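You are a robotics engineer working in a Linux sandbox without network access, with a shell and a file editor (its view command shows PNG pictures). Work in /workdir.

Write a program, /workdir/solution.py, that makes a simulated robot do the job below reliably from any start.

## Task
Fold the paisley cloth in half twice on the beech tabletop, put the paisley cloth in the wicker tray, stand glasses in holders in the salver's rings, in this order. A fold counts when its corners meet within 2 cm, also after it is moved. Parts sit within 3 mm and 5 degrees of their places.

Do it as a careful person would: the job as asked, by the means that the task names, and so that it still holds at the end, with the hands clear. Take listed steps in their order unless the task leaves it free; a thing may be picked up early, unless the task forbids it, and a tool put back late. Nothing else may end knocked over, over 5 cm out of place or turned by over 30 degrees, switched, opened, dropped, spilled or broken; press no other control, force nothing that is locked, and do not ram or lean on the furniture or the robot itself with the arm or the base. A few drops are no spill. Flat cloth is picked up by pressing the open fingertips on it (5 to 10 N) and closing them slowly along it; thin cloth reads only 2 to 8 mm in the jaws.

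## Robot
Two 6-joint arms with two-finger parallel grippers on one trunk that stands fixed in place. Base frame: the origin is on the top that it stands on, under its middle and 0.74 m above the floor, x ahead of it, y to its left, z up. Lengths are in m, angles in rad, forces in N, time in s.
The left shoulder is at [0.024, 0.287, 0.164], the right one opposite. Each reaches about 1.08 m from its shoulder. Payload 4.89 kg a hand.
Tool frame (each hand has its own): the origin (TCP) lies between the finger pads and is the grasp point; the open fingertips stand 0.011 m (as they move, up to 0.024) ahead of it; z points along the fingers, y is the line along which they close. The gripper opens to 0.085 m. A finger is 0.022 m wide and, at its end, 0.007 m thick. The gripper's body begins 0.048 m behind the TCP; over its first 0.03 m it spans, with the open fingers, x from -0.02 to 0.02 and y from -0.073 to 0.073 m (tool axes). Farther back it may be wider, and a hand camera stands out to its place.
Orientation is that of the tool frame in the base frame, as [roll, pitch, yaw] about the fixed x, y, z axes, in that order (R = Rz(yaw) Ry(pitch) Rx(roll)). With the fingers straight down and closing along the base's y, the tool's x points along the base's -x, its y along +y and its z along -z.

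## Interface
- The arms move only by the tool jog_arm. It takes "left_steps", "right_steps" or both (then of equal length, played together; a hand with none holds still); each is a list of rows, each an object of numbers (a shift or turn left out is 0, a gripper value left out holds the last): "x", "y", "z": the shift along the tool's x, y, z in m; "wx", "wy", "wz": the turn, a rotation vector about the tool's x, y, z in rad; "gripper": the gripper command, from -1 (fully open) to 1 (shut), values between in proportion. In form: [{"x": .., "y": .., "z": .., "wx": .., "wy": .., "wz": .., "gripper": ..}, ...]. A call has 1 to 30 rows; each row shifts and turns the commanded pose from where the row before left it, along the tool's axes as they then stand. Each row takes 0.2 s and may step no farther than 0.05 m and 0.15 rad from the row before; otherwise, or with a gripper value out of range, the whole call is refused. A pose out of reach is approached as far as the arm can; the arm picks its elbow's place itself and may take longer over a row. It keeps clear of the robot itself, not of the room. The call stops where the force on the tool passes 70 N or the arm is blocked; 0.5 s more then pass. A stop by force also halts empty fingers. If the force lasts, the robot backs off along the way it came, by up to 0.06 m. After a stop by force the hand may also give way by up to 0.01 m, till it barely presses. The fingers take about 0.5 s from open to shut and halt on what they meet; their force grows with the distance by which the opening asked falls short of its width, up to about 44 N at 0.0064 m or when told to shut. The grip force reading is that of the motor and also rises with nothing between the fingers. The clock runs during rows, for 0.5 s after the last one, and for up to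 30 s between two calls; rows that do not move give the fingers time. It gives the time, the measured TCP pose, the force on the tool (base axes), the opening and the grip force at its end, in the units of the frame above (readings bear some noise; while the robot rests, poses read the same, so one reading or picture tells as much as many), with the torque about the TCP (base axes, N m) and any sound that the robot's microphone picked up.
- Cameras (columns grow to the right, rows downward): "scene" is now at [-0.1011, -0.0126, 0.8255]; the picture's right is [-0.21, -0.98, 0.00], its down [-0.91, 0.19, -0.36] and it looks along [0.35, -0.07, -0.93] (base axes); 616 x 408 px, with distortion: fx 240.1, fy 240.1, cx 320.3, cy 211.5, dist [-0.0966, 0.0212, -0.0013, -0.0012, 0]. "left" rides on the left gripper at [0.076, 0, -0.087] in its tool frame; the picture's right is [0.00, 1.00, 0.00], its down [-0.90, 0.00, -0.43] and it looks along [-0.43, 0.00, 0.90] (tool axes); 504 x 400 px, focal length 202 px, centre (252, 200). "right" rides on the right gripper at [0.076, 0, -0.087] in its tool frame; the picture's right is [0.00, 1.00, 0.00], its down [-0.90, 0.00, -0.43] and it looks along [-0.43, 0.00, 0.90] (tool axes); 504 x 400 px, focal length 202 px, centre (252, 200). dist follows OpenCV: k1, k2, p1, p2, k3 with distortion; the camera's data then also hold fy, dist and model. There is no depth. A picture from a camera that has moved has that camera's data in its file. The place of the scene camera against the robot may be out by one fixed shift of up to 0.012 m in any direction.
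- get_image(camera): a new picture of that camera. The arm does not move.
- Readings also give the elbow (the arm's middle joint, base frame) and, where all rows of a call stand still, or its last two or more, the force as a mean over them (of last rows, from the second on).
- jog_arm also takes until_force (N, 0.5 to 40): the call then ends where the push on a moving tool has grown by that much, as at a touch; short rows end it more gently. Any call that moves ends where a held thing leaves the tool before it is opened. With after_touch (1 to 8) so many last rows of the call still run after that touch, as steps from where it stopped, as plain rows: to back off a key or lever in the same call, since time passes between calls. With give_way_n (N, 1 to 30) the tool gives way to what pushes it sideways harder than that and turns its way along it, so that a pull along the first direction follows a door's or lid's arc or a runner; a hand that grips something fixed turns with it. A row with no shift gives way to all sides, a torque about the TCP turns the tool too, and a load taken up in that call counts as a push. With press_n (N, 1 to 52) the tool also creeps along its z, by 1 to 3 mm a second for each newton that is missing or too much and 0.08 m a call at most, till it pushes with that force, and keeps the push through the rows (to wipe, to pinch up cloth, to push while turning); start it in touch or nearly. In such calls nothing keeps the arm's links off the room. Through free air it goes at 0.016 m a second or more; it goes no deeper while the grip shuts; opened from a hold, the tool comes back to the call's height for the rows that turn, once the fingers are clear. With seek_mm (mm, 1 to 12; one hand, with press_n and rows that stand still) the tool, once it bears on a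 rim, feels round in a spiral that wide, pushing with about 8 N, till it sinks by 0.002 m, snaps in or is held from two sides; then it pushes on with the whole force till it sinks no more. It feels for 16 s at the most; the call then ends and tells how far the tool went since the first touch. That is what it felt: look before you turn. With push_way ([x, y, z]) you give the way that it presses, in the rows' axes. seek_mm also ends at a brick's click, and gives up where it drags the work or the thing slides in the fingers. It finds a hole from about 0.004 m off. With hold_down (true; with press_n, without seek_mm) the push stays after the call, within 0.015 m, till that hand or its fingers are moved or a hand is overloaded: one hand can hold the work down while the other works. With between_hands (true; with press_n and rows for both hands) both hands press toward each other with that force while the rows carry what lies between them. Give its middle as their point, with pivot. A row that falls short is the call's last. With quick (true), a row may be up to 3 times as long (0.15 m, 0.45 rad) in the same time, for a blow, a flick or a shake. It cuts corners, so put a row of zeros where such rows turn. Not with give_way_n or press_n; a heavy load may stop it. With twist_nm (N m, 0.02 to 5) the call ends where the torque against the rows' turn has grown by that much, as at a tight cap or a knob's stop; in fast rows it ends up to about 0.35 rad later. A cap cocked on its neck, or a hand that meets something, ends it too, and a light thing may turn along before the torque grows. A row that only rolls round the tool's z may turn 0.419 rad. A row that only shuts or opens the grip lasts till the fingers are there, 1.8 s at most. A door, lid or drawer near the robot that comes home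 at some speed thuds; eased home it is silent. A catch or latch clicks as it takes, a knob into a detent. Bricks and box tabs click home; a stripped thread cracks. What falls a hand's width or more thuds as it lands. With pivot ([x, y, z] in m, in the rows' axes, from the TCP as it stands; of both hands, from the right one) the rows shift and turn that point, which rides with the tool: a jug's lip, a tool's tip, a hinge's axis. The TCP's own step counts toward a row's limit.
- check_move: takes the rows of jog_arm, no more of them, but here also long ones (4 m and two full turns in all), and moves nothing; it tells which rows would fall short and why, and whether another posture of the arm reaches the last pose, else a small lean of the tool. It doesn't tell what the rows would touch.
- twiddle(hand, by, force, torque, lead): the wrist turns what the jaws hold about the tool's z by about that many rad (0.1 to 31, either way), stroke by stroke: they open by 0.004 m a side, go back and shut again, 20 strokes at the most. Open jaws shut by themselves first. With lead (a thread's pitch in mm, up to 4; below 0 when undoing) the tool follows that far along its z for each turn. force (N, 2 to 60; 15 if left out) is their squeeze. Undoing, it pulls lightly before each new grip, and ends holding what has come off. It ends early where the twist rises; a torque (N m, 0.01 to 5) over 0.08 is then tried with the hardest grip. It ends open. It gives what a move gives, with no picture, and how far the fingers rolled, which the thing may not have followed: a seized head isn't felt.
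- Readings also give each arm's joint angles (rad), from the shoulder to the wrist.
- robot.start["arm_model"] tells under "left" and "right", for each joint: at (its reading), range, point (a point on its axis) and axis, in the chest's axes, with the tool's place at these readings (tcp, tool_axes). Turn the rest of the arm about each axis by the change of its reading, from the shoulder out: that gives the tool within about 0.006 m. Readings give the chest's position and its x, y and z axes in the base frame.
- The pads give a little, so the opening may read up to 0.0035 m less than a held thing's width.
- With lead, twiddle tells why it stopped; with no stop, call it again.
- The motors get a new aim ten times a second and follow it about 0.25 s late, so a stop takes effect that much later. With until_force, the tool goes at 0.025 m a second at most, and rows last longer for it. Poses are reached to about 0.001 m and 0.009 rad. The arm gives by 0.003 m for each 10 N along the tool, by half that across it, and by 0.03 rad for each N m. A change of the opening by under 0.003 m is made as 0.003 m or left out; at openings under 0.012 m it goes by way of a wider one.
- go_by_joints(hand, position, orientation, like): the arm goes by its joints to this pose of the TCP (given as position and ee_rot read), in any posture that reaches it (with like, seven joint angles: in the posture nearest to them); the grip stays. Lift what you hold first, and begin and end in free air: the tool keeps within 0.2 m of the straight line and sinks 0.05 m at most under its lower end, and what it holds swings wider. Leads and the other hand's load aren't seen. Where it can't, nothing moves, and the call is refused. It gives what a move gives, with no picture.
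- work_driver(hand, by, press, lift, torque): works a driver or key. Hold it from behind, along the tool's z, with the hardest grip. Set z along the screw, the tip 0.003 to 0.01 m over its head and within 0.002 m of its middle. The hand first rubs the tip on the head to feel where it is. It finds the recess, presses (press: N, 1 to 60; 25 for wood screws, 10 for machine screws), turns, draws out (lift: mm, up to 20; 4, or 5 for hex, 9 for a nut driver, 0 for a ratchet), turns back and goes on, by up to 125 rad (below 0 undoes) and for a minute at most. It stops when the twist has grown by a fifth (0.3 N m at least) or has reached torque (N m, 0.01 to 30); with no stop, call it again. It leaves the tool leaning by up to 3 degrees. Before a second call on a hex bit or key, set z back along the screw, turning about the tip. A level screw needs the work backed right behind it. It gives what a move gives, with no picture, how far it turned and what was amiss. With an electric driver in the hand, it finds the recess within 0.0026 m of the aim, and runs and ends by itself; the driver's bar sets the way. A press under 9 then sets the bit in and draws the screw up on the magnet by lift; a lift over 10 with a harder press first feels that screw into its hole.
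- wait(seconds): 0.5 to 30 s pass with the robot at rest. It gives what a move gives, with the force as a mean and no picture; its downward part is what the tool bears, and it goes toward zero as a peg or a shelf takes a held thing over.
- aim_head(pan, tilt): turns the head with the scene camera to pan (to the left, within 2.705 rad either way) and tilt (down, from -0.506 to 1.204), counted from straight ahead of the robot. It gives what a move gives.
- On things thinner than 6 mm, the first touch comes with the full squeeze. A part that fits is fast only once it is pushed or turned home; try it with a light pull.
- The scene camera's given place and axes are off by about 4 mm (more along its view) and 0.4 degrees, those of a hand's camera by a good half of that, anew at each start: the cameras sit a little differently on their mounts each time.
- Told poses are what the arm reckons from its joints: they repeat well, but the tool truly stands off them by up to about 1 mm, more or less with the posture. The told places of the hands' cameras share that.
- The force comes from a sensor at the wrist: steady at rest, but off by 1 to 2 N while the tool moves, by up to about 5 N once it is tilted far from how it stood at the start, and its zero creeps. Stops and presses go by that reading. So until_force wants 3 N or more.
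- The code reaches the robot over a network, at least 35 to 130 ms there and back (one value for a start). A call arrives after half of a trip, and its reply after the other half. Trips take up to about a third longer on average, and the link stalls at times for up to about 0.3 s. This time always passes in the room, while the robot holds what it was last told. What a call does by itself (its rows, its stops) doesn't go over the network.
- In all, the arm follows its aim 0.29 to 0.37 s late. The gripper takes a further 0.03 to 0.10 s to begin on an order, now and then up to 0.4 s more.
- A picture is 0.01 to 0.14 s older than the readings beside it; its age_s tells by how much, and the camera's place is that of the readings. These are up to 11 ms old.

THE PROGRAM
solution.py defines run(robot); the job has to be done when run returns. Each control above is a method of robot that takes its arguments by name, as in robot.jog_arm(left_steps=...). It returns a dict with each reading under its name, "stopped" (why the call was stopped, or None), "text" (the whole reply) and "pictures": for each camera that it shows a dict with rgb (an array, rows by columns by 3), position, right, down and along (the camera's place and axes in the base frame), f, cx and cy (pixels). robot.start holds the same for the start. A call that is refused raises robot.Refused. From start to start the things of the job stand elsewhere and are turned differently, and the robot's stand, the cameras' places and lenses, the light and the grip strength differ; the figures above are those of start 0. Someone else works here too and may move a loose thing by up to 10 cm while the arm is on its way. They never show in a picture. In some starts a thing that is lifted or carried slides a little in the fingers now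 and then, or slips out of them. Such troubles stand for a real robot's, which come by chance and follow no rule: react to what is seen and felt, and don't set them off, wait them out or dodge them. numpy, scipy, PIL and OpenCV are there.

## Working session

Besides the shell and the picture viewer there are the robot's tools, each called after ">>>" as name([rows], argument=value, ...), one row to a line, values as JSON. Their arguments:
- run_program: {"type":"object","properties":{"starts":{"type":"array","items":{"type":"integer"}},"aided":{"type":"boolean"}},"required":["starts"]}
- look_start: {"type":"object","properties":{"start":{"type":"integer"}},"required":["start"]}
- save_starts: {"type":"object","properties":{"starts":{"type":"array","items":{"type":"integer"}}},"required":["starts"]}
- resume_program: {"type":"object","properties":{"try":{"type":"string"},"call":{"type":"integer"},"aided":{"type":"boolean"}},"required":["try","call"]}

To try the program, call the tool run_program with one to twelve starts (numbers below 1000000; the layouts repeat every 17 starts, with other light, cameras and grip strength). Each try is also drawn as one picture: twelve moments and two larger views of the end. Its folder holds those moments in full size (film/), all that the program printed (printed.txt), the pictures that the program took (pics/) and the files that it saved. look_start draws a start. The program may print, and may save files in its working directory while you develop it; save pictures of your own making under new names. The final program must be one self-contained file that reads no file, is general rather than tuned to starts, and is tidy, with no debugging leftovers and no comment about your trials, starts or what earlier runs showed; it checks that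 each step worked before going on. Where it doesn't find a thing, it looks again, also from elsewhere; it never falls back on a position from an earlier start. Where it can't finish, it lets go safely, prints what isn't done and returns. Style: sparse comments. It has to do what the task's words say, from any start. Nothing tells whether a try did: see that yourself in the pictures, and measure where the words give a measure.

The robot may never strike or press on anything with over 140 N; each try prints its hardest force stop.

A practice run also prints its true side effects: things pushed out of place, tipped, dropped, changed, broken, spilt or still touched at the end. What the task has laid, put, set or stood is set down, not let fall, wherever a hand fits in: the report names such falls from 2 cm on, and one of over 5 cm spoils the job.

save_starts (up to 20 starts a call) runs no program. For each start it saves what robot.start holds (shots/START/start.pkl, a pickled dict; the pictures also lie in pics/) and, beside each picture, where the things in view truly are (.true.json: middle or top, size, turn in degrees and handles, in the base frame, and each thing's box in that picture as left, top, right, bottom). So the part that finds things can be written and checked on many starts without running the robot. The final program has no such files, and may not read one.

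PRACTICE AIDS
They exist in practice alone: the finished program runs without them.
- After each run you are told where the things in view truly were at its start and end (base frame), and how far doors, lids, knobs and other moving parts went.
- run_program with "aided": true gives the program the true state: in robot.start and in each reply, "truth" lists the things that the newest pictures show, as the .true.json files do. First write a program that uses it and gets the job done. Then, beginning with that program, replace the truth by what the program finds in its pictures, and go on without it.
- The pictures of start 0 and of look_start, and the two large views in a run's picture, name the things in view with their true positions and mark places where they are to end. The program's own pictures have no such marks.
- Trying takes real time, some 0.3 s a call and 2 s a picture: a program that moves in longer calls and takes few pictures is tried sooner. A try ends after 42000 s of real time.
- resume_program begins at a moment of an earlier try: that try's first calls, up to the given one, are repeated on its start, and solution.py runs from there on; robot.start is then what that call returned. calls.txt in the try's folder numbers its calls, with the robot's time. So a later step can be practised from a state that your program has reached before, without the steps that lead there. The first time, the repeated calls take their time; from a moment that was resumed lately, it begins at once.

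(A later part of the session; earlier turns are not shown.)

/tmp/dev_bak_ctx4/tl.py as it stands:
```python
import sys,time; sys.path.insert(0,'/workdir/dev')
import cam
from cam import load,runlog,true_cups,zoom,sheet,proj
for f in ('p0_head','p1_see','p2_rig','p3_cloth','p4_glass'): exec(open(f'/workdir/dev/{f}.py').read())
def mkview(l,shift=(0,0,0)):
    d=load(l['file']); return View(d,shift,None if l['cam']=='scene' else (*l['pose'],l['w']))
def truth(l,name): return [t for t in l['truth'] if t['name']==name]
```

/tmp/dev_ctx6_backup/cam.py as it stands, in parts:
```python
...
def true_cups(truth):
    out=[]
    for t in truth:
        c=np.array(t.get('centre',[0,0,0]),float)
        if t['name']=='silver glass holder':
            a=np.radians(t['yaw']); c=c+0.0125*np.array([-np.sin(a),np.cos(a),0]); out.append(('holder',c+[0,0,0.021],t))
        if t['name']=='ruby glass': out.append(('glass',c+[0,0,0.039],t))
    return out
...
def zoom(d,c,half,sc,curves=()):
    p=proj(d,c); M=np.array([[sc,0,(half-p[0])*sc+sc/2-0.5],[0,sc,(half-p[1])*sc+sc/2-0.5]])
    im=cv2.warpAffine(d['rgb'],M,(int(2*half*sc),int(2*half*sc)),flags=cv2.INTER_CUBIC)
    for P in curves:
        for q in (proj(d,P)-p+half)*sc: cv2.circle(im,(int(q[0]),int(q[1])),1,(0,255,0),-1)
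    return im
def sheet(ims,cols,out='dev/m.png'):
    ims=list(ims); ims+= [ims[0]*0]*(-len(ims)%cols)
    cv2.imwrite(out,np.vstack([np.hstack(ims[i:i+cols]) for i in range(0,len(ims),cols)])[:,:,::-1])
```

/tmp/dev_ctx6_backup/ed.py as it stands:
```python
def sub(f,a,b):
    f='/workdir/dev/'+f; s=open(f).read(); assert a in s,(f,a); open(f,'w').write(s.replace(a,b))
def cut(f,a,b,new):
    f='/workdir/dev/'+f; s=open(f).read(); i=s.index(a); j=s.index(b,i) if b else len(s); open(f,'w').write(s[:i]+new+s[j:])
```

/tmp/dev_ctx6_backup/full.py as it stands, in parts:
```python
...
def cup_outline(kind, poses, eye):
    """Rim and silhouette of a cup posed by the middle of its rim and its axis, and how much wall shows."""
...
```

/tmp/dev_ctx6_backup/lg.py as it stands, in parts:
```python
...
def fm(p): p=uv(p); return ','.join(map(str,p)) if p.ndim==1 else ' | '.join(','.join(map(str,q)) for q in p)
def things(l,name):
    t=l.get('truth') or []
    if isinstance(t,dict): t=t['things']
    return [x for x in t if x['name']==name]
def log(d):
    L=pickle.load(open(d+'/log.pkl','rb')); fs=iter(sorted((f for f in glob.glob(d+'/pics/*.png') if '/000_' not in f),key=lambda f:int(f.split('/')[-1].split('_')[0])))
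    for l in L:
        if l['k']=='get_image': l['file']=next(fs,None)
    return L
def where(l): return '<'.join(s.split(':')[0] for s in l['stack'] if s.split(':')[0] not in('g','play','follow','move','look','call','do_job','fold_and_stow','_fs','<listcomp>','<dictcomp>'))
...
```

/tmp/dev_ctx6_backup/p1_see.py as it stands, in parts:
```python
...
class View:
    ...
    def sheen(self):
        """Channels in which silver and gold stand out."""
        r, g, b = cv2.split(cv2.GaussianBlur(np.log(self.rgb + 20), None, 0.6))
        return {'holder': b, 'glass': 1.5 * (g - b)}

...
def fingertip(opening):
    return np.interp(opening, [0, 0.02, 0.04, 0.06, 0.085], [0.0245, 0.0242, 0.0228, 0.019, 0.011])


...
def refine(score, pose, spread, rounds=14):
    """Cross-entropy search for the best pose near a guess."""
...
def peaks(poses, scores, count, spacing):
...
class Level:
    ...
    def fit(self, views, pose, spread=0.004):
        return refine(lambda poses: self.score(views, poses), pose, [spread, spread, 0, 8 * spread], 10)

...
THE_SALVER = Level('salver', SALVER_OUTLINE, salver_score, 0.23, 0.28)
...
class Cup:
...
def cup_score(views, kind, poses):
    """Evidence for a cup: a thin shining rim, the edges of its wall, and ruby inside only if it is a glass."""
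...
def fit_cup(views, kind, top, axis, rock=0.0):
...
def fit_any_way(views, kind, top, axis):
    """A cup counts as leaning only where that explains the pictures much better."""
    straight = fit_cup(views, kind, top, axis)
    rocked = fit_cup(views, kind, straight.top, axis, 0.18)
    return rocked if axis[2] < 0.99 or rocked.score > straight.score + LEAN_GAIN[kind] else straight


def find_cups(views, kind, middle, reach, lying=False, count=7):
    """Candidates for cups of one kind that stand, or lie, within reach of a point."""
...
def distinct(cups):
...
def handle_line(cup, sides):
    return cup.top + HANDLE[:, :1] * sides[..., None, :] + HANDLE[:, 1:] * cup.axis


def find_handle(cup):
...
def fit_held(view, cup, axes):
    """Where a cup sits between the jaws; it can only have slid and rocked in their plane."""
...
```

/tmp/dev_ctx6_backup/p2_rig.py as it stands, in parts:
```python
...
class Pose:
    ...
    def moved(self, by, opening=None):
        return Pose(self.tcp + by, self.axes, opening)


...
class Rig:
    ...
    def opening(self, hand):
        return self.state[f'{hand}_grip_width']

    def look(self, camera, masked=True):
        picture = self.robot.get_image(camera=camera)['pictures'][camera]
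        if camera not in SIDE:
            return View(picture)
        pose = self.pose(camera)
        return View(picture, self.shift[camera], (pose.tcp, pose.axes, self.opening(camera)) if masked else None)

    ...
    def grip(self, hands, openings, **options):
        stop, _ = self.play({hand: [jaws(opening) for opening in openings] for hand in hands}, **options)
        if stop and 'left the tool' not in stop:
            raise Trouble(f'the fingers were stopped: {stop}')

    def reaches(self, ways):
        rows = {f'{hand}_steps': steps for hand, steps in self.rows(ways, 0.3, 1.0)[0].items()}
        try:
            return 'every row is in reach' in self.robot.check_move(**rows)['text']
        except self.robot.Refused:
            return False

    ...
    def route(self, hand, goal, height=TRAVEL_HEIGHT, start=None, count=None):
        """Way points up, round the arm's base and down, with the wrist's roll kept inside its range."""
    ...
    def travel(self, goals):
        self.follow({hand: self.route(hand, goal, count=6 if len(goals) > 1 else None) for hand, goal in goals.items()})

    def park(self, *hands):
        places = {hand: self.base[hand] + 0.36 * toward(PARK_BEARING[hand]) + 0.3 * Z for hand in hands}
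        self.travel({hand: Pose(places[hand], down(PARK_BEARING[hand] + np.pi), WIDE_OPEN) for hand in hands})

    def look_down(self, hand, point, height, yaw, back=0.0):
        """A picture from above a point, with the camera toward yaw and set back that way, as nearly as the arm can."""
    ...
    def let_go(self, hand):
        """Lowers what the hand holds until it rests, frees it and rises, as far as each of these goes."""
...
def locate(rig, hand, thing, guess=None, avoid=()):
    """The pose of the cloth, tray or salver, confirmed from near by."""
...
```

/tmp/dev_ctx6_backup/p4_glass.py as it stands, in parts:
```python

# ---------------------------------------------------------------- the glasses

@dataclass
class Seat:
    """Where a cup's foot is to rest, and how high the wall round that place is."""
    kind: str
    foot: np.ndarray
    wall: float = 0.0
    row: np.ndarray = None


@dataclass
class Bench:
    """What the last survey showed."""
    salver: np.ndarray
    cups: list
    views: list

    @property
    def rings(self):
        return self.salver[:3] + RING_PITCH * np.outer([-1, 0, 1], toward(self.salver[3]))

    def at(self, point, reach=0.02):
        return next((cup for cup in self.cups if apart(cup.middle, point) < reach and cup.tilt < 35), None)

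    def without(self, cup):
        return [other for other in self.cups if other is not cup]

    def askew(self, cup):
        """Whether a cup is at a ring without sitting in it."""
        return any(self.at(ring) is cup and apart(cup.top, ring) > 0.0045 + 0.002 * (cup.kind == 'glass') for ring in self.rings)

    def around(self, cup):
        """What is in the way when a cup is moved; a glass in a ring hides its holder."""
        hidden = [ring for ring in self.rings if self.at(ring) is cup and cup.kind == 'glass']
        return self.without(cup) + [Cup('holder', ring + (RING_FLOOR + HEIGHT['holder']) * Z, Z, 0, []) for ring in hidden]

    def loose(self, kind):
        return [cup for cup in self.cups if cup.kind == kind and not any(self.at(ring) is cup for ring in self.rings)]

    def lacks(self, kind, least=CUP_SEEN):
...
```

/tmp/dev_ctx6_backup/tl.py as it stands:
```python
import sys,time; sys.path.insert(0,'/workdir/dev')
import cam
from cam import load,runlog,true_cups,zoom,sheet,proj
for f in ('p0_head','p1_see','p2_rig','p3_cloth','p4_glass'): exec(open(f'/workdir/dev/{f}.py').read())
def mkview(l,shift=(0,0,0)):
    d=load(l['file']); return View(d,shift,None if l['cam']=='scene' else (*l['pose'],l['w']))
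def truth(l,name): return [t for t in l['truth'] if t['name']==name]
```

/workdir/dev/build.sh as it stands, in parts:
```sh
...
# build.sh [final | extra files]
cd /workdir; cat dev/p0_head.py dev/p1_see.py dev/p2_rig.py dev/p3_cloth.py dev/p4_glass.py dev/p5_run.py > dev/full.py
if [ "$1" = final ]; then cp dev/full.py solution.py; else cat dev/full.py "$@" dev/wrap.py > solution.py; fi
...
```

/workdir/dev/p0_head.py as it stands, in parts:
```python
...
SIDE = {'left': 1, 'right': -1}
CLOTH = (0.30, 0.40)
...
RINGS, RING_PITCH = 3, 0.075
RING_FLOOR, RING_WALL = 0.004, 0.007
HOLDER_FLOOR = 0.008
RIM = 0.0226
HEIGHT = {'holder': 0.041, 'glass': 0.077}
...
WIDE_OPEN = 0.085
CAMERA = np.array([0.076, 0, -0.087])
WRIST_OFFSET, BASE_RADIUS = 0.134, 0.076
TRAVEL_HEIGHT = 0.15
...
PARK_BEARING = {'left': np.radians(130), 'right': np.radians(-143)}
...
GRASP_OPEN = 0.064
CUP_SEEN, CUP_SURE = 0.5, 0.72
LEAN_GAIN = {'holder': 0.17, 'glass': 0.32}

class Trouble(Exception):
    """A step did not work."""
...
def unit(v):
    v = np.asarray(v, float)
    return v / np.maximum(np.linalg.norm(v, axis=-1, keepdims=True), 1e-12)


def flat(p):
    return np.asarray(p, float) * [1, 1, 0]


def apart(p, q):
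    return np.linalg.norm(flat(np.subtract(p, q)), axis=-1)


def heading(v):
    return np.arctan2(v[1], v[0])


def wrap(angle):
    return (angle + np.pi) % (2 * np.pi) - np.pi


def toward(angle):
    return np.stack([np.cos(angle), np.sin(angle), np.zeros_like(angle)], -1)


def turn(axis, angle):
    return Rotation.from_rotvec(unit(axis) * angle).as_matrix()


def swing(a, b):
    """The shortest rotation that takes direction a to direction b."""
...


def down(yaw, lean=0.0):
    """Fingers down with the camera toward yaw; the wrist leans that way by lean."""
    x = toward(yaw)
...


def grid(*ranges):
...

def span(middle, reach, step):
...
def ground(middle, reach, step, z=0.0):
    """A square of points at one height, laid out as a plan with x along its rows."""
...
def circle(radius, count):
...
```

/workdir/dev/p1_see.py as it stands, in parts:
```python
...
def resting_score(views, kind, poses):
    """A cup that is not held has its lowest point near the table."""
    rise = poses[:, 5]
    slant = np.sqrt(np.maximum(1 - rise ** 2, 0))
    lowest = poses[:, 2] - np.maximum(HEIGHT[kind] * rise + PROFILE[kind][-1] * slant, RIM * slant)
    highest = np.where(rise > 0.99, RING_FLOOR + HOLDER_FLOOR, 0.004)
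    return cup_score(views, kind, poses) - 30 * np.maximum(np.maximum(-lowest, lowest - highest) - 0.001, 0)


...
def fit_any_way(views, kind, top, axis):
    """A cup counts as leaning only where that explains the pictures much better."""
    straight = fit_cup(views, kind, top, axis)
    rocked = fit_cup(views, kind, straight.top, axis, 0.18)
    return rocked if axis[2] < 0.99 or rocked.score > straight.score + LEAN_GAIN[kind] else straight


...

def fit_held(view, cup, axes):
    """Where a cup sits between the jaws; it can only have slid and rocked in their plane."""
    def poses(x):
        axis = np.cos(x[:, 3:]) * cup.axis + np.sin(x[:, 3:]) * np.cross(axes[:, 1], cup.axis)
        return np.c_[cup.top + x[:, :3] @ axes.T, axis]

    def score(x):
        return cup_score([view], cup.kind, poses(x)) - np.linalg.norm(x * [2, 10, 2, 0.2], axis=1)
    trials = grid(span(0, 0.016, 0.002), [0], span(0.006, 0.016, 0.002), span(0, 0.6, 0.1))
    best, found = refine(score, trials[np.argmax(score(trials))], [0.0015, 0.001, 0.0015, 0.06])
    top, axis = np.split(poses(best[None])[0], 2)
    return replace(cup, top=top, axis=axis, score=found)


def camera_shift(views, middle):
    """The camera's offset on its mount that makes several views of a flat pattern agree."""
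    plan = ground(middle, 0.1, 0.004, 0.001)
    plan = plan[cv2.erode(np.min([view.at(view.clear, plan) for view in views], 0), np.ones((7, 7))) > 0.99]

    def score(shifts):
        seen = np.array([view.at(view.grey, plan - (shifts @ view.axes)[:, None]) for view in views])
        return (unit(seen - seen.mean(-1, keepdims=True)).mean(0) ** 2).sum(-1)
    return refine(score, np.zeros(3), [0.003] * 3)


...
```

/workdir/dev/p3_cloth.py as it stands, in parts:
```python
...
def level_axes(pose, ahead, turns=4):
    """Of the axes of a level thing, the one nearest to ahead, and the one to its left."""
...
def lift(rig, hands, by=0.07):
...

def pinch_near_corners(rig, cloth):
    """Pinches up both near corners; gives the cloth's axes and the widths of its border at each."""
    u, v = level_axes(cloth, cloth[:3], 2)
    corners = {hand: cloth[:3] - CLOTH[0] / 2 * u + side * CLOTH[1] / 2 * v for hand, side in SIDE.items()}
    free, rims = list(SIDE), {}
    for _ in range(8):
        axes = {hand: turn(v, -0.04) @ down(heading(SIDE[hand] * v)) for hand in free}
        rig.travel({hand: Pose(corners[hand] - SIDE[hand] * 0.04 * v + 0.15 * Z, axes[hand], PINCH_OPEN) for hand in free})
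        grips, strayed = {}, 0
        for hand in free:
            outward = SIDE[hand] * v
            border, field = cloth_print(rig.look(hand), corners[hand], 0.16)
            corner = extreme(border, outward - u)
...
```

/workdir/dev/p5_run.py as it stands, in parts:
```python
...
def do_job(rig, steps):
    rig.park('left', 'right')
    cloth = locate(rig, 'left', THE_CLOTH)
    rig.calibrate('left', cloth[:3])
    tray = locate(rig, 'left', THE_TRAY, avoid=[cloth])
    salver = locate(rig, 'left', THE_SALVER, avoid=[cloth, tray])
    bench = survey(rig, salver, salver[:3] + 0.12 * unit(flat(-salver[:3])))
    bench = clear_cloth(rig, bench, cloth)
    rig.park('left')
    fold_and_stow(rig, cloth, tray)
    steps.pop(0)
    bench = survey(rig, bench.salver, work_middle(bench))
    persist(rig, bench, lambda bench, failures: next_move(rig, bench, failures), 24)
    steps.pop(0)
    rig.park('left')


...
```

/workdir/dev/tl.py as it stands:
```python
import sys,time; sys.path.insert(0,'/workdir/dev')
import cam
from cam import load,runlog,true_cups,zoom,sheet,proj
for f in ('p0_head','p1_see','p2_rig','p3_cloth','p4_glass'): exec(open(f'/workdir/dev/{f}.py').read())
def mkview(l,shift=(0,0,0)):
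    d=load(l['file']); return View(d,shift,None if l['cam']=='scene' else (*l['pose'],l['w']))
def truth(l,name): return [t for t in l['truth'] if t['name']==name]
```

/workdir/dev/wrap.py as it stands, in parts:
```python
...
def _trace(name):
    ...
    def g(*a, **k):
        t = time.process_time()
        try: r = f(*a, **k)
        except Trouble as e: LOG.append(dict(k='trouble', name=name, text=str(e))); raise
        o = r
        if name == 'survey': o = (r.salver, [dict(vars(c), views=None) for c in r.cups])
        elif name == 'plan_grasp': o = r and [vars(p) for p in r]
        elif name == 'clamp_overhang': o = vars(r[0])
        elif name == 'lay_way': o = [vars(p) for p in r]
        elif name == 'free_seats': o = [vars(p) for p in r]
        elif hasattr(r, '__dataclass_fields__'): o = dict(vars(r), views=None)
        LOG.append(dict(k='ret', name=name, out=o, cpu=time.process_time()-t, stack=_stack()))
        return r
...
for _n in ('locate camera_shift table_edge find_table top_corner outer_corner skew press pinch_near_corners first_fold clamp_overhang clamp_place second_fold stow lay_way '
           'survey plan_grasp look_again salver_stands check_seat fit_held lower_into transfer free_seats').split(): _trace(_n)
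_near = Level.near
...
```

View /workdir/runs/020_start2/film.png

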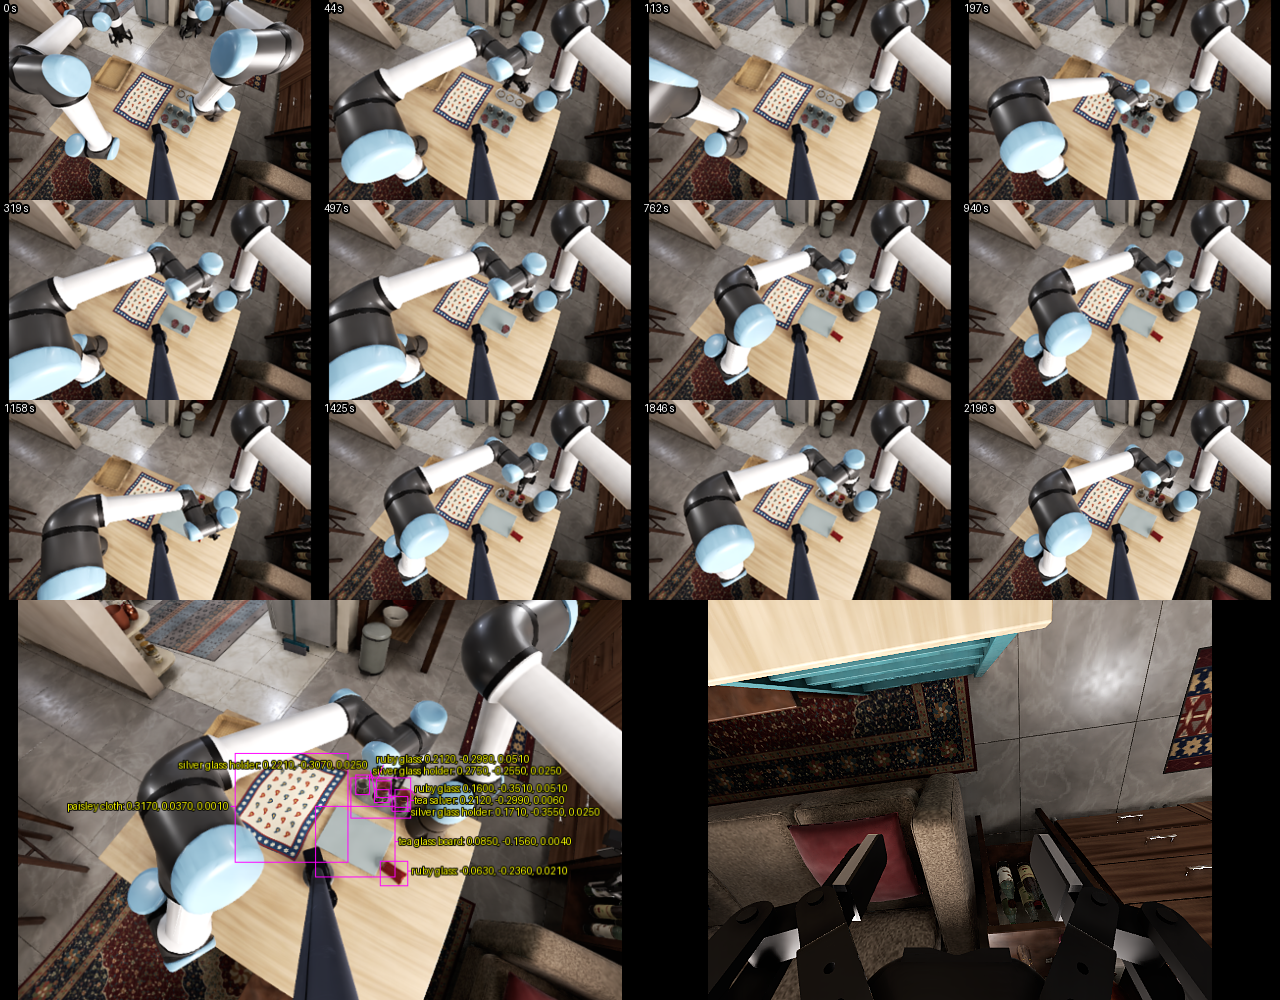

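```bash
cd /workdir/dev; python3 - <<'E'
from ed import *
sub('p0_head.py',"LEAN_GAIN = {'holder': 0.17, 'glass': 0.32}","LEAN_GAIN = {'holder': 1.19, 'glass': 1.3}\nASKEW = {'holder': 0.0045, 'glass': 0.008}")
sub('p0_head.py',"WRIST_OFFSET, BASE_RADIUS = 0.134, 0.076","WRIST_OFFSET, BASE_RADIUS, POST_RADIUS = 0.134, 0.076, 0.05")
sub('p1_see.py',"    highest = np.where(rise > 0.99, RING_FLOOR + HOLDER_FLOOR, 0.004)","    highest = np.select([rise > 0.99, rise > 0.5], [RING_FLOOR + HOLDER_FLOOR, RING_FLOOR], 0.008)")
sub('p1_see.py',"rocked.score > straight.score + LEAN_GAIN[kind]","rocked.score > straight.score * LEAN_GAIN[kind]")
cut('p1_see.py',"def fit_held","def camera_shift",'''def fit_held(view, cup, hand):
    """Where a cup sits between the jaws, in which it may have slid down or rocked."""
    pads = hand.axes[:, 1]
    fall = unit(pads[2] * pads - Z)

    def poses(x):
        spin = Rotation.from_rotvec(x[:, 3:] * pads)
        return np.c_[hand.tcp + spin.apply(cup.top - hand.tcp) + x[:, :3] @ [fall, np.cross(pads, fall), pads], spin.apply(cup.axis)]

    def score(x):
        return cup_score([view], cup.kind, poses(x)) - abs(x) @ [2, 0, 0, 0.3] - x ** 2 @ [0, 6000, 10000, 0]
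    trials = grid(span(0.006, 0.012, 0.0015), span(0, 0.004, 0.002), [0], span(0, 0.6, 0.05))
    best, found = refine(score, trials[np.argmax(score(trials))], [0.001, 0.001, 0.001, 0.04])
    top, axis = np.split(poses(best[None])[0], 2)
    return replace(cup, top=top, axis=axis, score=found)


def gold_shown(view, ring):
    """The share of a ring's gold wall that a view shows."""
    plate, *wall = (view.at(view.sheen['glass'], ring + circle(radius, 24)[None] + 0.009 * Z) for radius in (0.016, 0.024, 0.026, 0.028))
    return (np.max(wall, 0) > np.median(plate) + 0.4).mean()


''')
sub('p2_rig.py','''        places = {hand: self.base[hand] + 0.36 * toward(PARK_BEARING[hand]) + 0.3 * Z for hand in hands}
        self.travel({hand: Pose(places[hand], down(PARK_BEARING[hand] + np.pi), WIDE_OPEN) for hand in hands})''',
'''        places = {hand: self.base[hand] + 0.36 * toward(PARK_BEARING[hand]) + 0.3 * Z for hand in hands}
        if max(apart(self.pose(hand).tcp, places[hand]) for hand in hands) > 0.01:
            self.travel({hand: Pose(places[hand], down(PARK_BEARING[hand] + np.pi), WIDE_OPEN) for hand in hands})''')
open('p4_glass.py','w').write('''

# ---------------------------------------------------------------- the glasses

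@dataclass
class Seat:
    """Where a cup's foot is to rest, which way the cup is to point, and how high the wall round that place is."""
    kind: str
    foot: np.ndarray
    axis: np.ndarray
    wall: float = 0.0
    row: np.ndarray = None


@dataclass
class Bench:
    """What the last survey showed."""
    salver: np.ndarray
    cups: list
    views: list

    @property
    def rings(self):
        return self.salver[:3] + RING_PITCH * np.outer([-1, 0, 1], toward(self.salver[3]))

    def at(self, point):
        return next((cup for cup in self.cups if apart(cup.middle, point) < 0.02 and cup.tilt < 35), None)

    def ring_of(self, cup):
        return next((ring for ring in self.rings if self.at(ring) is cup), None)

    def without(self, cup):
        return [other for other in self.cups if other is not cup]

    def askew(self, cup):
        """Whether a cup is at a ring without sitting in it."""
        ring = self.ring_of(cup)
        return ring is not None and (apart(cup.top, ring) > ASKEW[cup.kind] or cup.tilt > 7)

    def around(self, cup):
        """What is in the way when a cup is moved; a glass in a ring hides its holder."""
        ring = self.ring_of(cup)
        hides = ring is not None and cup.kind == 'glass'
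        return self.without(cup) + ([Cup('holder', ring + (RING_FLOOR + HEIGHT['holder']) * Z, Z, 0, [])] if hides else [])

    def loose(self, kind):
        return [cup for cup in self.cups if cup.kind == kind and self.ring_of(cup) is None]

    def lacks(self, kind, least=CUP_SEEN):
        """Whether fewer cups of a kind are accounted for than there are rings."""
        seen = [cup for cup in self.cups if cup.kind == kind and cup.score > least]
        hidden = [cup for cup in map(self.at, self.rings) if cup and cup.kind != kind and kind == 'holder']
        return len(seen + hidden) < RINGS

    def add(self, cups):
        """Takes in new candidates; at a ring whose gold is hidden a poorer fit will do."""
        for cup in cups:
            rings = [ring for ring in self.rings if apart(cup.middle, ring) < 0.02 and cup.tilt < 35]
            cup.score += 0.12 * any(max(gold_shown(view, ring) for view in cup.views) < 0.6 for ring in rings)
        self.cups = distinct(self.cups + cups)


def two_views(rig, spot, height):
    bearing = heading(spot - rig.base['left'])
    return [rig.look_down('left', spot, height + more, bearing + roll, 0.045) for roll, more in ((3.7, 0), (2.2, 0.03))]


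def study(rig, bench, cup):
    """Replaces a doubtful or lying cup by what it turns out to be from near by."""
    with suppress(Trouble):
        views = cup.views + two_views(rig, cup.middle, 0.22)
        bench.cups = bench.without(cup)
        bench.add([fit_any_way(views, cup.kind, cup.top, cup.axis)])
        for lying in (False, True):
            bench.add(find_cups(views, cup.kind, cup.middle, 0.05, lying, 3))


def survey(rig, salver, middle):
    """Finds the salver and all cups, looking further afield while some are missing."""
    rig.park('right')
    views = two_views(rig, middle, 0.3)
    pose = THE_SALVER.near(views, salver)
    bench = Bench(locate(rig, 'left', THE_SALVER, salver) if pose is None else pose, [], views)
    for spot in [middle, bench.salver[:3], *(middle + 0.22 * toward(np.radians([45, 205, 105, -15, 155])))]:
        try:
            views = views if spot is middle else two_views(rig, spot, 0.3)
        except Trouble:
            continue
        for kind, foot in (('holder', RING_FLOOR), ('glass', RING_FLOOR + HOLDER_FLOOR)):
            bench.add([fit_any_way(views, kind, ring + (foot + HEIGHT[kind]) * Z, Z) for ring in bench.rings])
        for kind, lying in (('glass', False), ('holder', False), ('glass', True), ('holder', True)):
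            if bench.lacks(kind, CUP_SURE if kind == 'glass' or not lying else CUP_SEEN):
                bench.add(find_cups(views, kind, spot, 0.21, lying))
        for cup in [cup for cup in bench.cups if cup.views is views and (cup.score < CUP_SURE or cup.tilt > 45 or bench.askew(cup))]:
            study(rig, bench, cup)
        if not any(map(bench.lacks, HEIGHT)):
            break
    for cup in bench.cups:
        cup.handle = find_handle(cup) if cup.kind == 'holder' else None
    return bench


def free_spots(rig, bench, cup, cloth):
    """Bare level places for a cup within easy reach of the left hand, the best first."""
    plan = ground(cup.middle, 0.36, 0.003, 0.004)
    rough, colours = [], []
    for view in bench.views:
        colours.append(cv2.GaussianBlur(np.log(view.at(view.rgb, plan) + 25), None, 1.0))
        slope = cv2.morphologyEx(colours[-1], cv2.MORPH_GRADIENT, np.ones((3, 3))).max(2) + 1 - view.at(view.clear, plan)
        rough.append(cv2.dilate(slope, cv2.getStructuringElement(cv2.MORPH_ELLIPSE, (17, 17))))
    cost = np.min(rough, 0) + 0.5 * apart(plan, cup.middle) + 0.3 * (colours[0].mean(2) < np.median(colours[0]) - 0.5)
    keep_off = [(other.middle, 0.08) for other in bench.without(cup)] + [(ring, 0.09) for ring in bench.rings]
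    keep_off += [(np.zeros(3), 0.13), (rig.base['right'], 0.19)]
    cost[((plan - bench.salver[:3]) @ unit(flat(-bench.salver[:3])) < 0.03) | (plan[..., 0] < 0.02)] = 9
    if cloth is not None:
        u, v = level_axes(cloth, cloth[:3], 2)
        cost[(abs((plan - cloth[:3]) @ np.c_[u, v]) < np.array(CLOTH) / 2 + 0.075).all(-1)] = 9
        keep_off += [(corner, 0.11) for corner in near_corners(cloth).values()]
    for point, distance in keep_off:
        cost[apart(plan, point) < distance] = 9
    return [flat(spot) for spot in peaks(plan.reshape(-1, 3), -cost.ravel(), 3, 0.06)]


def hand_balls(opening):
    """Balls (x, y, z, radius) that cover the gripper, in the tool's frame."""
    pad = opening / 2 + 0.0035
    half = [(x, pad, z, 0.004) for x in (-0.008, 0, 0.008) for z in (fingertip(opening) - 0.003, 0.003, -0.012)]
    half += [(0, pad + 0.009, -0.024, 0.01), (0, (pad + 0.07) / 2, -0.042, 0.012)]
    half += [(x, y, -0.06, 0.012) for x in (-0.008, 0.008) for y in (0.01, 0.035, 0.061)]
    back = [(0, 0, -0.12, 0.045), (0, 0, -0.17, 0.045), (0.045, 0, -0.09, 0.018), (*CAMERA, 0.018)]
    return np.r_[half, np.multiply(half, [1, -1, 1, 1]), back]


def cup_balls(cup):
    rim = circle(RIM - 0.004, 12) @ swing(Z, cup.axis).T
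    points = [cup.top - depth * cup.axis + rim for depth in np.linspace(0.004, HEIGHT[cup.kind] - 0.004, 5)]
    points = np.concatenate(points + ([] if cup.handle is None else [handle_line(cup, cup.handle)]))
    return np.c_[points, np.full(len(points), 0.004)]


def clearance(balls, poses, cups, floor, handles=()):
    """The least gap between balls that ride on the tool and the cups or the floor, for each pose."""
    points = np.array([pose.tcp + balls[:, :3] @ pose.axes.T for pose in poses])
    gaps = [points[..., 2] - floor]
    for cup in cups:
        along = (points - cup.middle) @ cup.axis
        wide = np.linalg.norm(points - cup.middle - along[..., None] * cup.axis, axis=-1) - RIM
        high = abs(along) - HEIGHT[cup.kind] / 2
        gaps.append(np.hypot(np.maximum(wide, 0), np.maximum(high, 0)) + np.minimum(np.maximum(wide, high), 0))
    for cup in [*cups, *handles]:
        if cup.handle is not None:
            gaps.append(np.linalg.norm(points[:, :, None] - handle_line(cup, cup.handle), axis=-1).min(-1) - 0.003)
    return (np.min(gaps, 0) - balls[:, 3]).min(1)


def carried(cup, before, after):
    """The cup after the hand that holds it has gone from one pose to another."""
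    spin = after.axes @ before.axes.T
    return replace(cup, top=after.tcp + spin @ (cup.top - before.tcp), axis=spin @ cup.axis,
                   handle=None if cup.handle is None else spin @ cup.handle)


def seated(cup, pose, seat):
    """The hand's pose that sets the cup it holds on the seat."""
    spin = swing(cup.axis, seat.axis)
    return Pose(seat.foot + spin @ (pose.tcp - cup.foot), spin @ pose.axes)


def awkwardness(rig, poses, others, floor, handles):
    """A cost for each pose of the open hand: crowded, leaning far, or turned badly where the right arm's base is near."""
    gap = np.min([clearance(hand_balls(GRASP_OPEN), [pose.moved(k * Z) for pose in poses], others, floor, handles)
                  for k in (0, 0.015, 0.03)], 0)
    off_base = flat(poses[0].tcp) - rig.base['right']
    cramped = np.interp(np.linalg.norm(off_base), [0.12, 0.19], [1, 0])
    x, y, z = np.transpose([pose.axes for pose in poses], (2, 1, 0))
    cost = 150 * np.maximum(0.008 - gap, 0) + 3 * abs(y[2])
    cost += (0.25 + 3 * cramped) * abs(np.arccos(np.clip(-z[2], -1, 1)) - np.radians(15 + 8 * cramped))
    cost += 4 * cramped * abs(wrap(heading(x) - heading(off_base) + 0.15))
    return np.where(gap > -0.001, cost, np.inf)


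def plan_grasp(rig, hand, cup, seat, others, known):
    """The hand's poses for taking a cup and for seating it: clear of its neighbours and within reach."""
    lying, stands = cup.tilt > 45, seat.axis[2] > 0.5
    leans = [0, 12, 22, 32] if not lying else [42, 52, 62, -55, -65] if stands else [65, 90, 115, -65, -90, -115]
    yaws = np.radians(np.arange(0, 360, 5))
    grips = np.array([down(yaw, lean) for lean, yaw in grid(np.radians(leans), yaws)])
    depth = 0.0125 if not lying else 0.025 if cup.kind == 'glass' else 0.017
    frames = [swing(Z, axis) @ turn(Z, heading(axis)) for axis in (cup.axis, seat.axis)]
    picks, puts = ([Pose(top - frame @ (depth * Z + 0.008 * grip[:, 2]), frame @ grip) for grip in grips]
                   for top, frame in zip((cup.top, seat.foot + HEIGHT[cup.kind] * seat.axis), frames))
    floor = cup_balls(cup)[:, 2].min() - (0.012 if lying else 0.004)
    pick_cost = awkwardness(rig, picks, others, floor, [cup])
    put_cost = awkwardness(rig, puts, others, 0.011 if stands else -0.008, [])
    turned = wrap(yaws - yaws[:, None])
    pair_cost = 0.15 * abs(wrap(turned - heading(cup.axis))) * (not lying)
    if cup.handle is not None and seat.row is not None:
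        askew = abs(toward(heading(cup.handle @ frames[0]) + turned) @ seat.row)
        pair_cost = pair_cost + np.where(askew < 0.8, askew, np.inf)

    def way(pose):
        return rig.route(hand, pose.moved(0.06 * Z, GRASP_OPEN)) + [pose]

    def within_reach(pose):
        key = hand, pose.tcp.tobytes(), pose.axes.tobytes()
        if key not in known:
            known[key] = rig.reaches({hand: way(pose)})
        return known[key]

    def likeness(k):
        return np.exp(((grips * grips[k]).sum((1, 2)) - 3) / 0.3 ** 2)
    for _ in range(60):
        cost = pick_cost.reshape(len(leans), -1, 1) + put_cost.reshape(len(leans), 1, -1) + pair_cost
        if np.isinf(cost.min()):
            break
        lean, i, j = np.unravel_index(np.argmin(cost), cost.shape)
        p, q = lean * len(yaws) + i, lean * len(yaws) + j
        if not within_reach(picks[p]):
            pick_cost += 0.5 * likeness(p)
            pick_cost[p] = np.inf
        elif not within_reach(puts[q]):
            put_cost += 0.4 * likeness(q)
            put_cost[q] = np.inf
        else:
            carry = carry_way(rig, hand, cup, picks[p], puts[q], seat, others) + [puts[q]]
            swept = np.concatenate([cup_balls(carried(cup, picks[p], pose))[:, :3] for pose in carry[1:]])
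            if min(apart(swept, rig.base['right']).min() - BASE_RADIUS, apart(swept, 0).min() - POST_RADIUS) < 0.008:
                pair_cost[abs(wrap(turned - turned[i, j])) < 0.15] += 0.5
            elif rig.reaches({hand: way(picks[p]) + carry}):
                return picks[p], puts[q]
            else:
                pick_cost += 0.2 * likeness(p)
                put_cost += 0.2 * likeness(q)
    return None


def carry_way(rig, hand, cup, pick, put, seat, others):
    """The lowest way from the pick to just above the seat on which nothing is brushed."""
    balls = cup_balls(cup)
    balls = np.r_[hand_balls(2 * RIM), np.c_[(balls[:, :3] - pick.tcp) @ pick.axes, balls[:, 3]]]
    hover = put.moved((seat.wall + 0.014) * Z)
    for height in hover.tcp[2] + np.arange(0, 0.13, 0.01):
        dense = rig.route(hand, hover, height, pick, 24)[:-1]
        if dense[0].tcp[2] > pick.tcp[2] + 0.012 and clearance(balls, dense, others, 0.011).min() > 0.008:
            break
    return dense[::2] + [hover]


def look_again(view, cup):
    """Sharpens a cup's place from a near view, and sees that it is still there."""
    near = fit_cup([view], cup.kind, cup.top, cup.axis)
    if near.score < CUP_SEEN - 0.1 or apart(near.top, cup.top) > 0.007:
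        raise Trouble(f'the {cup.kind} is no longer where it was')
    return replace(cup, top=fit_cup([view, view, *cup.views], cup.kind, cup.top, cup.axis).top)


def check_seat(rig, bench, seat, yaw):
    """The seat as it is seen from right above."""
    if seat.kind == 'table':
        return seat
    view = rig.look_down('left', seat.foot, 0.23, yaw, 0.02)
    if seat.kind == 'holder':
        return replace(seat, foot=flat(look_again(view, bench.at(seat.foot)).top) + seat.foot[2] * Z)
    pose = THE_SALVER.near([view], bench.salver)
    if pose is None or apart(pose[:3], bench.salver[:3]) > 0.007:
        raise Trouble('the salver is no longer where it was')
    rings = replace(bench, salver=THE_SALVER.fit([view, view, *bench.views], bench.salver, 0.001)[0]).rings
    return replace(seat, foot=rings[np.argmin(apart(rings, seat.foot))] + RING_FLOOR * Z)


def take(rig, hand, cup, pick):
    """Comes down on a cup, looking at it on the way, and grips it; gives the cup as last seen."""
    rig.travel({hand: pick.moved(0.09 * Z, GRASP_OPEN)})
    for height in (0.09, 0.045):
        rig.move(hand, pick.moved(height * Z))
        near = look_again(rig.look(hand), cup)
        pick, cup = pick.moved(near.top - cup.top), near
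    if rig.move(hand, pick.moved(0.04 * Z), pick, step=0.01, until_force=6) and rig.pose(hand).tcp[2] > pick.tcp[2] + 0.005:
        raise Trouble('the fingers met something on their way down')
    rig.grip([hand], [0.052, 0, 0])
    if not 0.036 < rig.opening(hand) < 0.051:
        raise Trouble('the fingers did not close on a cup')
    return cup


def lower_into(rig, hand, cup, seat):
    """Lowers the held cup until it rests, and tries a little to each side where it lands on the wall."""
    pose = rig.pose(hand)
    seen = fit_held(rig.look(hand, masked=False), cup, pose)
    slid = np.linalg.norm(seen.foot - cup.foot) > 0.005 and seen.score > CUP_SEEN
    first, second = (seated(guess, pose, seat) for guess in ((seen, cup) if slid else (cup, seen)))
    ahead = unit(flat(first.axes[:, 0]))
    tries = [first, second] + [first.moved(0.004 * step) for step in (ahead, -ahead, np.cross(Z, ahead), np.cross(ahead, Z))]

    def sink(put):
        rig.move(hand, put.moved((seat.wall + 0.012) * Z), step=0.02)
        if not rig.move(hand, put.moved(-0.009 * Z), step=0.004, until_force=4):
            raise Trouble(f'the {cup.kind} met nothing where its seat was')
        return rig.pose(hand).tcp[2] - put.tcp[2]
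    short = []
    for put in tries:
        short.append(sink(put))
        if not seat.wall or short[-1] < 0.45 * seat.wall:
            return
        lift(rig, [hand], 0.01)
    if min(short) > 0.015:
        raise Trouble(f'the {cup.kind} would not go into its seat')
    sink(tries[np.argmin(short)])


def means(rig, bench, cup, goal, cloth):
    """Hands and seats for a move: its goal, else a free spot, else one where a lying cup can be got at better."""
    if goal:
        yield 'left', goal
    spots = free_spots(rig, bench, cup, cloth)
    for hand in SIDE:
        yield from ((hand, Seat('table', spot, Z)) for spot in spots)
        if cup.tilt > 45 and cloth is None:
            for axis in toward(heading(spots[0] - rig.base['left']) + np.radians([70, -70])):
                yield hand, Seat('table', spots[0] + RIM * Z - HEIGHT[cup.kind] / 2 * axis, axis)


def transfer(rig, bench, cup, goal, cloth):
    """Moves a cup by the first means that will do; tells whether it went to its goal."""
    others, known = bench.around(cup), {}
    for hand, seat in means(rig, bench, cup, goal, cloth):
        rig.park('right' if hand == 'left' else 'left')
        plan = plan_grasp(rig, hand, cup, seat, others, known)
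        if plan:
            break
    else:
        raise Trouble(f'no way was found to move the {cup.kind}')
    pick, put = plan
    aim = check_seat(rig, bench, seat, heading(put.axes[:, 0]))
    cup = take(rig, hand, cup, pick)
    pick = rig.pose(hand)
    way = carry_way(rig, hand, cup, pick, put.moved(aim.foot - seat.foot), aim, others)
    try:
        rig.move(hand, *way, step=0.03)
        lower_into(rig, hand, carried(cup, pick, rig.pose(hand)), aim)
    except Trouble:
        if rig.opening(hand) > 0.03:
            reached = np.argmin([apart(pose.tcp, rig.pose(hand).tcp) for pose in way])
            rig.move(hand, *way[:max(reached, 1)][::-1], pick.moved(0.012 * Z), step=0.03)
        raise
    pose = rig.pose(hand)
    rig.move(hand, pose.moved(0, 0.054), pose.moved(0, 0.062), pose, pose.moved(0.07 * Z), step=0.02)
    return seat is goal


def next_move(rig, bench, failures):
    """The cup to move next and its goal, if it can go there at once; None when every ring has its glass."""
    rings = sorted(bench.rings, key=lambda ring: apart(ring, rig.base['right']))
    moves = {'holder': [], 'glass': []}
    for ring in rings:
        cup = bench.at(ring)
        into_ring = Seat('ring', ring + RING_FLOOR * Z, Z, RING_WALL, toward(bench.salver[3]))
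        if cup and bench.askew(cup):
            moves['holder'].append((cup, into_ring if cup.kind == 'holder' else None))
        elif not cup or cup.kind == 'holder':
            kind = 'glass' if cup else 'holder'
            goal = Seat('holder', flat(cup.top) + (RING_FLOOR + HOLDER_FLOOR) * Z, Z, HEIGHT['holder'] - HOLDER_FLOOR) if cup else into_ring
            loose = sorted(bench.loose(kind), key=lambda c: 0.05 * (c.tilt > 10) - apart(c.middle, rig.base['right']))
            moves[kind] += [(other, goal if other.tilt < 45 else None) for other in loose] or [None]
    moves = moves['holder'] + moves['glass']
    if moves and not any(moves):
        raise Trouble('a glass or a holder was not found')
    moves = [move for move in moves if move]
    return moves[failures // 2 % len(moves)] if moves else None


def work_middle(bench):
    points = np.array([cup.middle for cup in bench.cups] + list(bench.rings))
    (x, y), _ = cv2.minEnclosingCircle(np.float32(points[:, :2]))
    return np.array([x, y, 0])


def persist(rig, bench, choose, cloth=None):
    """Makes the chosen move and surveys in turn, until there is none."""
    failures = 0
    for _ in range(22):
        try:
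            move = choose(bench, failures)
            if not move:
                return bench
            failures = 0 if transfer(rig, bench, *move, cloth) else failures
        except Trouble as trouble:
            failures += 1
            if failures > 6:
                raise
            print(f'Trying again: {trouble}.')
            for hand in SIDE:
                rig.let_go(hand)
        bench = survey(rig, bench.salver, work_middle(bench))
    raise Trouble('the cups could not all be put in place')


def clear_cloth(rig, bench, cloth):
    """Stands any cup that lies on or against the cloth out of its way."""
    u, v = level_axes(cloth, cloth[:3], 2)

    def choose(bench, _):
        for cup in bench.cups:
            if (abs((cup_balls(cup)[:, :3] - cloth[:3]) @ np.c_[u, v]) < np.array(CLOTH) / 2 + 0.01).all(1).any():
                return cup, None
        return None
    return persist(rig, bench, choose, cloth)
''')
sub('p3_cloth.py','''def pinch_near_corners(rig, cloth):
    """Pinches up both near corners; gives the cloth's axes and the widths of its border at each."""
    u, v = level_axes(cloth, cloth[:3], 2)
    corners = {hand: cloth[:3] - CLOTH[0] / 2 * u + side * CLOTH[1] / 2 * v for hand, side in SIDE.items()}
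    free, rims = list(SIDE), {}''','''def near_corners(cloth):
    u, v = level_axes(cloth, cloth[:3], 2)
    return {hand: cloth[:3] - CLOTH[0] / 2 * u + side * CLOTH[1] / 2 * v for hand, side in SIDE.items()}


def pinch_near_corners(rig, cloth):
    """Pinches up both near corners; gives the cloth's axes and the widths of its border at each."""
    u, v = level_axes(cloth, cloth[:3], 2)
    corners, free, rims = near_corners(cloth), list(SIDE), {}''')
sub('p5_run.py',"next_move(rig, bench, failures), 24)","next_move(rig, bench, failures))")
sub('wrap.py',"survey plan_grasp look_again salver_stands check_seat fit_held lower_into transfer free_seats","survey plan_grasp look_again check_seat fit_held lower_into transfer free_spots hinge_lag")
sub('wrap.py',"        elif name == 'free_seats': o = [vars(p) for p in r]\n","")
E
./build.sh; cat > t30.py <<'E'
from lg import *
import tl
from tl import *
from multiprocessing import Pool
# first pass of the survey on logged view pairs, against the truth
def one(d):
    L=log('runs/'+d); out=[]
    ls=[l for l in L if l['k']=='get_image' and where(l).startswith('look_down<two_views<survey')]
    vs=views(L,lambda l:any(l is x for x in ls)); seen=set()
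    for k in range(0,len(ls)-1,2):
        l=ls[k+1]; s=things(l,'tea salver')
        if not s or ls[k+1]['n']-ls[k]['n']>12: continue
        T=true_cups(things(l,'silver glass holder')+things(l,'ruby glass'))
        key=(tuple(np.round(np.concatenate([t[1] for t in T])*100)),tuple(np.round(vs[k].origin*20)))
        if key in seen: continue
        seen.add(key); V2=vs[k:k+2]
        pose=THE_SALVER.near(V2,np.r_[flat(s[0]['centre']),np.radians(s[0]['yaw'])])
        if pose is None: continue
        b=Bench(pose,[],V2); spot=flat(vs[k].origin+vs[k+1].origin)/2
        for kind,foot in (('holder',RING_FLOOR),('glass',RING_FLOOR+HOLDER_FLOOR)): b.add([fit_any_way(V2,kind,ring+(foot+HEIGHT[kind])*Z,Z) for ring in b.rings])
        for kind,lying in (('glass',False),('holder',False)):
            if b.lacks(kind,CUP_SURE): b.add(find_cups(V2,kind,spot,.21,lying))
        for c in b.cups:
            m=[t for t in T if t[0]==c.kind and apart(t[1],c.top)<.02]
            out.append((d,l['n'],c.kind,c.score,c.tilt,b.askew(c),b.ring_of(c) is not None,m[0][2]['tilt'] if m else None,(c.top-m[0][1]) if m else c.top))
        for t in T:
            if t[2]['tilt']<35 and min(apart(t[1],r) for r in b.rings)<.02 and not any(apart(c.top,t[1])<.02 for c in b.cups): out.append((d,l['n'],'MISS '+t[0],0,0,0,0,t[2]['tilt'],t[1]))
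    return out
R=sum(Pool(7).map(one,['014_start0','014_start12','015_start2','015_start4','016_start2','020_start2','020_start4']),[])
for kind in ('holder','glass'):
    for ring in (False,True):
        G=[r for r in R if r[2]==kind and r[7] is not None and r[7]<3 and r[6]==ring]; E=np.array([r[8] for r in G])*1000
        print(kind,'ring' if ring else 'loose',len(G),'err',E.mean(0).round(1),E.std(0).round(1),'score',np.percentile([r[3] for r in G],[0,10,50]).round(2),'askew',sum(r[5] for r in G),'leaning',sum(r[4]>7 for r in G))
for r in R:
    if r[7] is None or r[2][0]=='M' or r[5] or (r[7]>3 and r[6]): print(r[:3],round(r[3],2),round(r[4]),r[5:8],fm(r[8]))
E
nproc; time python3 t30.py
```

```text
1624 solution.py
2
holder loose 77 err [1.4 0.8 0.2] [1.7 1.1 2.1] score [0.53 0.63 0.81] askew 0 leaning 0
holder ring 63 err [-0.4  2.7  1.2] [1.5 1.6 1.7] score [0.83 0.88 0.94] askew 1 leaning 0
glass loose 138 err [ 0.4 -0.1  0. ] [1.3 0.9 1.4] score [0.7  0.97 1.15] askew 0 leaning 0
glass ring 30 err [ 1.3 -1.7 -4.3] [1.3 1.7 2.7] score [0.67 0.77 0.91] askew 8 leaning 8
('014_start0', 228, 'glass') 0.99 7 (np.True_, True, 0) -3,-3,-6
('014_start12', 184, 'glass') 1.02 12 (np.True_, True, 0) -5,-4,-6
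('015_start2', 901, 'glass') 0.8 8 (np.True_, True, 0) -1,-2,-6
('015_start4', 698, 'glass') 1.0 9 (np.True_, True, 0) -1,-4,-7
('015_start4', 722, 'glass') 1.0 7 (np.True_, True, 0) -1,-4,-6
('020_start2', 143, 'holder') 0.99 0 (np.True_, True, 0) 3,4,4
('020_start2', 222, 'glass') 0.78 11 (np.True_, True, 0) -2,-2,-6
('020_start2', 945, 'glass') 0.78 10 (np.True_, True, 0) 0,-4,-10
('020_start2', 2654, 'glass') 0.85 11 (np.True_, True, 0) 1,-2,-8
('020_start4', 95, 'holder') 0.72 11 (np.True_, True, 11) 0,-3,-7
('020_start4', 138, 'holder') 0.71 0 (np.False_, True, 11) -1,-2,-8
('020_start4', 187, 'holder') 0.59 11 (np.True_, True, 11) 4,-1,-3
('020_start4', 2189, 'MISS holder') 0 0 (0, 0, 0) -86,-409,46
('020_start4', 2189, 'MISS holder') 0 0 (0, 0, 0) -157,-430,46
('020_start4', 2189, 'MISS glass') 0 0 (0, 0, 0) -86,-409,90
('020_start4', 2189, 'MISS glass') 0 0 (0, 0, 0) -156,-429,90
real	5m38.690s
user	9m35.913s
sys	0m12.609s
```

```bash
cd /workdir/dev; cat > t31.py <<'E'
from lg import *
import tl
from tl import *
tiles=[]
for d,n in (('014_start0',228),('014_start12',184),('015_start4',698),('020_start2',222),('020_start2',945)):
    L=log('runs/'+d); ls=[l for l in L if l['k']=='get_image' and l['n']<=n][-2:]; V2=views(L,lambda l:any(l is x for x in ls))
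    for k,top,t in true_cups(things(ls[1],'ruby glass')):
        if abs(top[2]-.09)>.002: continue
        s=fit_cup(V2,'glass',top,Z); r=fit_cup(V2,'glass',s.top,Z,.18)
        z=refine(lambda x:cup_score(V2,'glass',np.c_[x,np.tile(Z,(len(x),1))]),top,[.002,.002,0])
        print(d,n,'straight',fm(s.top-top),round(s.score,2),'rocked',fm(r.top-top),round(r.score,2),round(r.tilt),'fixed z',fm(z[0]-top),round(z[1],2),'single',[fm(refine(lambda x:cup_score([v],'glass',np.c_[x,np.tile(Z,(len(x),1))]),top,[.002,.002,0])[0]-top) for v in V2])
        if r.score>1.3*s.score:
          for v in V2:
            rim,wall,_=cup_outline('glass',np.r_[top,Z][None],v.origin); tiles.append(zoom(v.picture,top-.03*Z,45,3.5,[rim[0,:,0],wall[0,:,0]]))
sheet(tiles,5,'/tmp/m.png')
E
python3 t31.py
```

```text
014_start0 228 straight -4,-3,-5 0.65 rocked -3,-3,-6 0.87 7 fixed z -1,1,0 0.63 single ['-1,2,0', '-1,1,0']
014_start12 184 straight -8,-11,-14 0.44 rocked -5,-4,-6 0.9 12 fixed z 2,1,0 0.38 single ['2,2,0', '-2,-2,0']
015_start4 698 straight 1,-2,-2 0.75 rocked -2,-4,-7 0.88 9 fixed z 2,0,0 0.74 single ['1,0,0', '2,-1,0']
020_start2 222 straight 0,2,-1 0.48 rocked -2,-2,-6 0.66 11 fixed z 1,3,0 0.48 single ['0,4,0', '2,2,0']
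020_start2 945 straight 1,0,-3 0.61 rocked 0,-2,-7 0.67 6 fixed z 1,2,0 0.58 single ['2,2,0', '1,1,0']
020_start2 945 straight 0,1,-4 0.54 rocked -2,-2,-7 0.71 6 fixed z 2,3,0 0.52 single ['1,4,0', '2,2,0']
```

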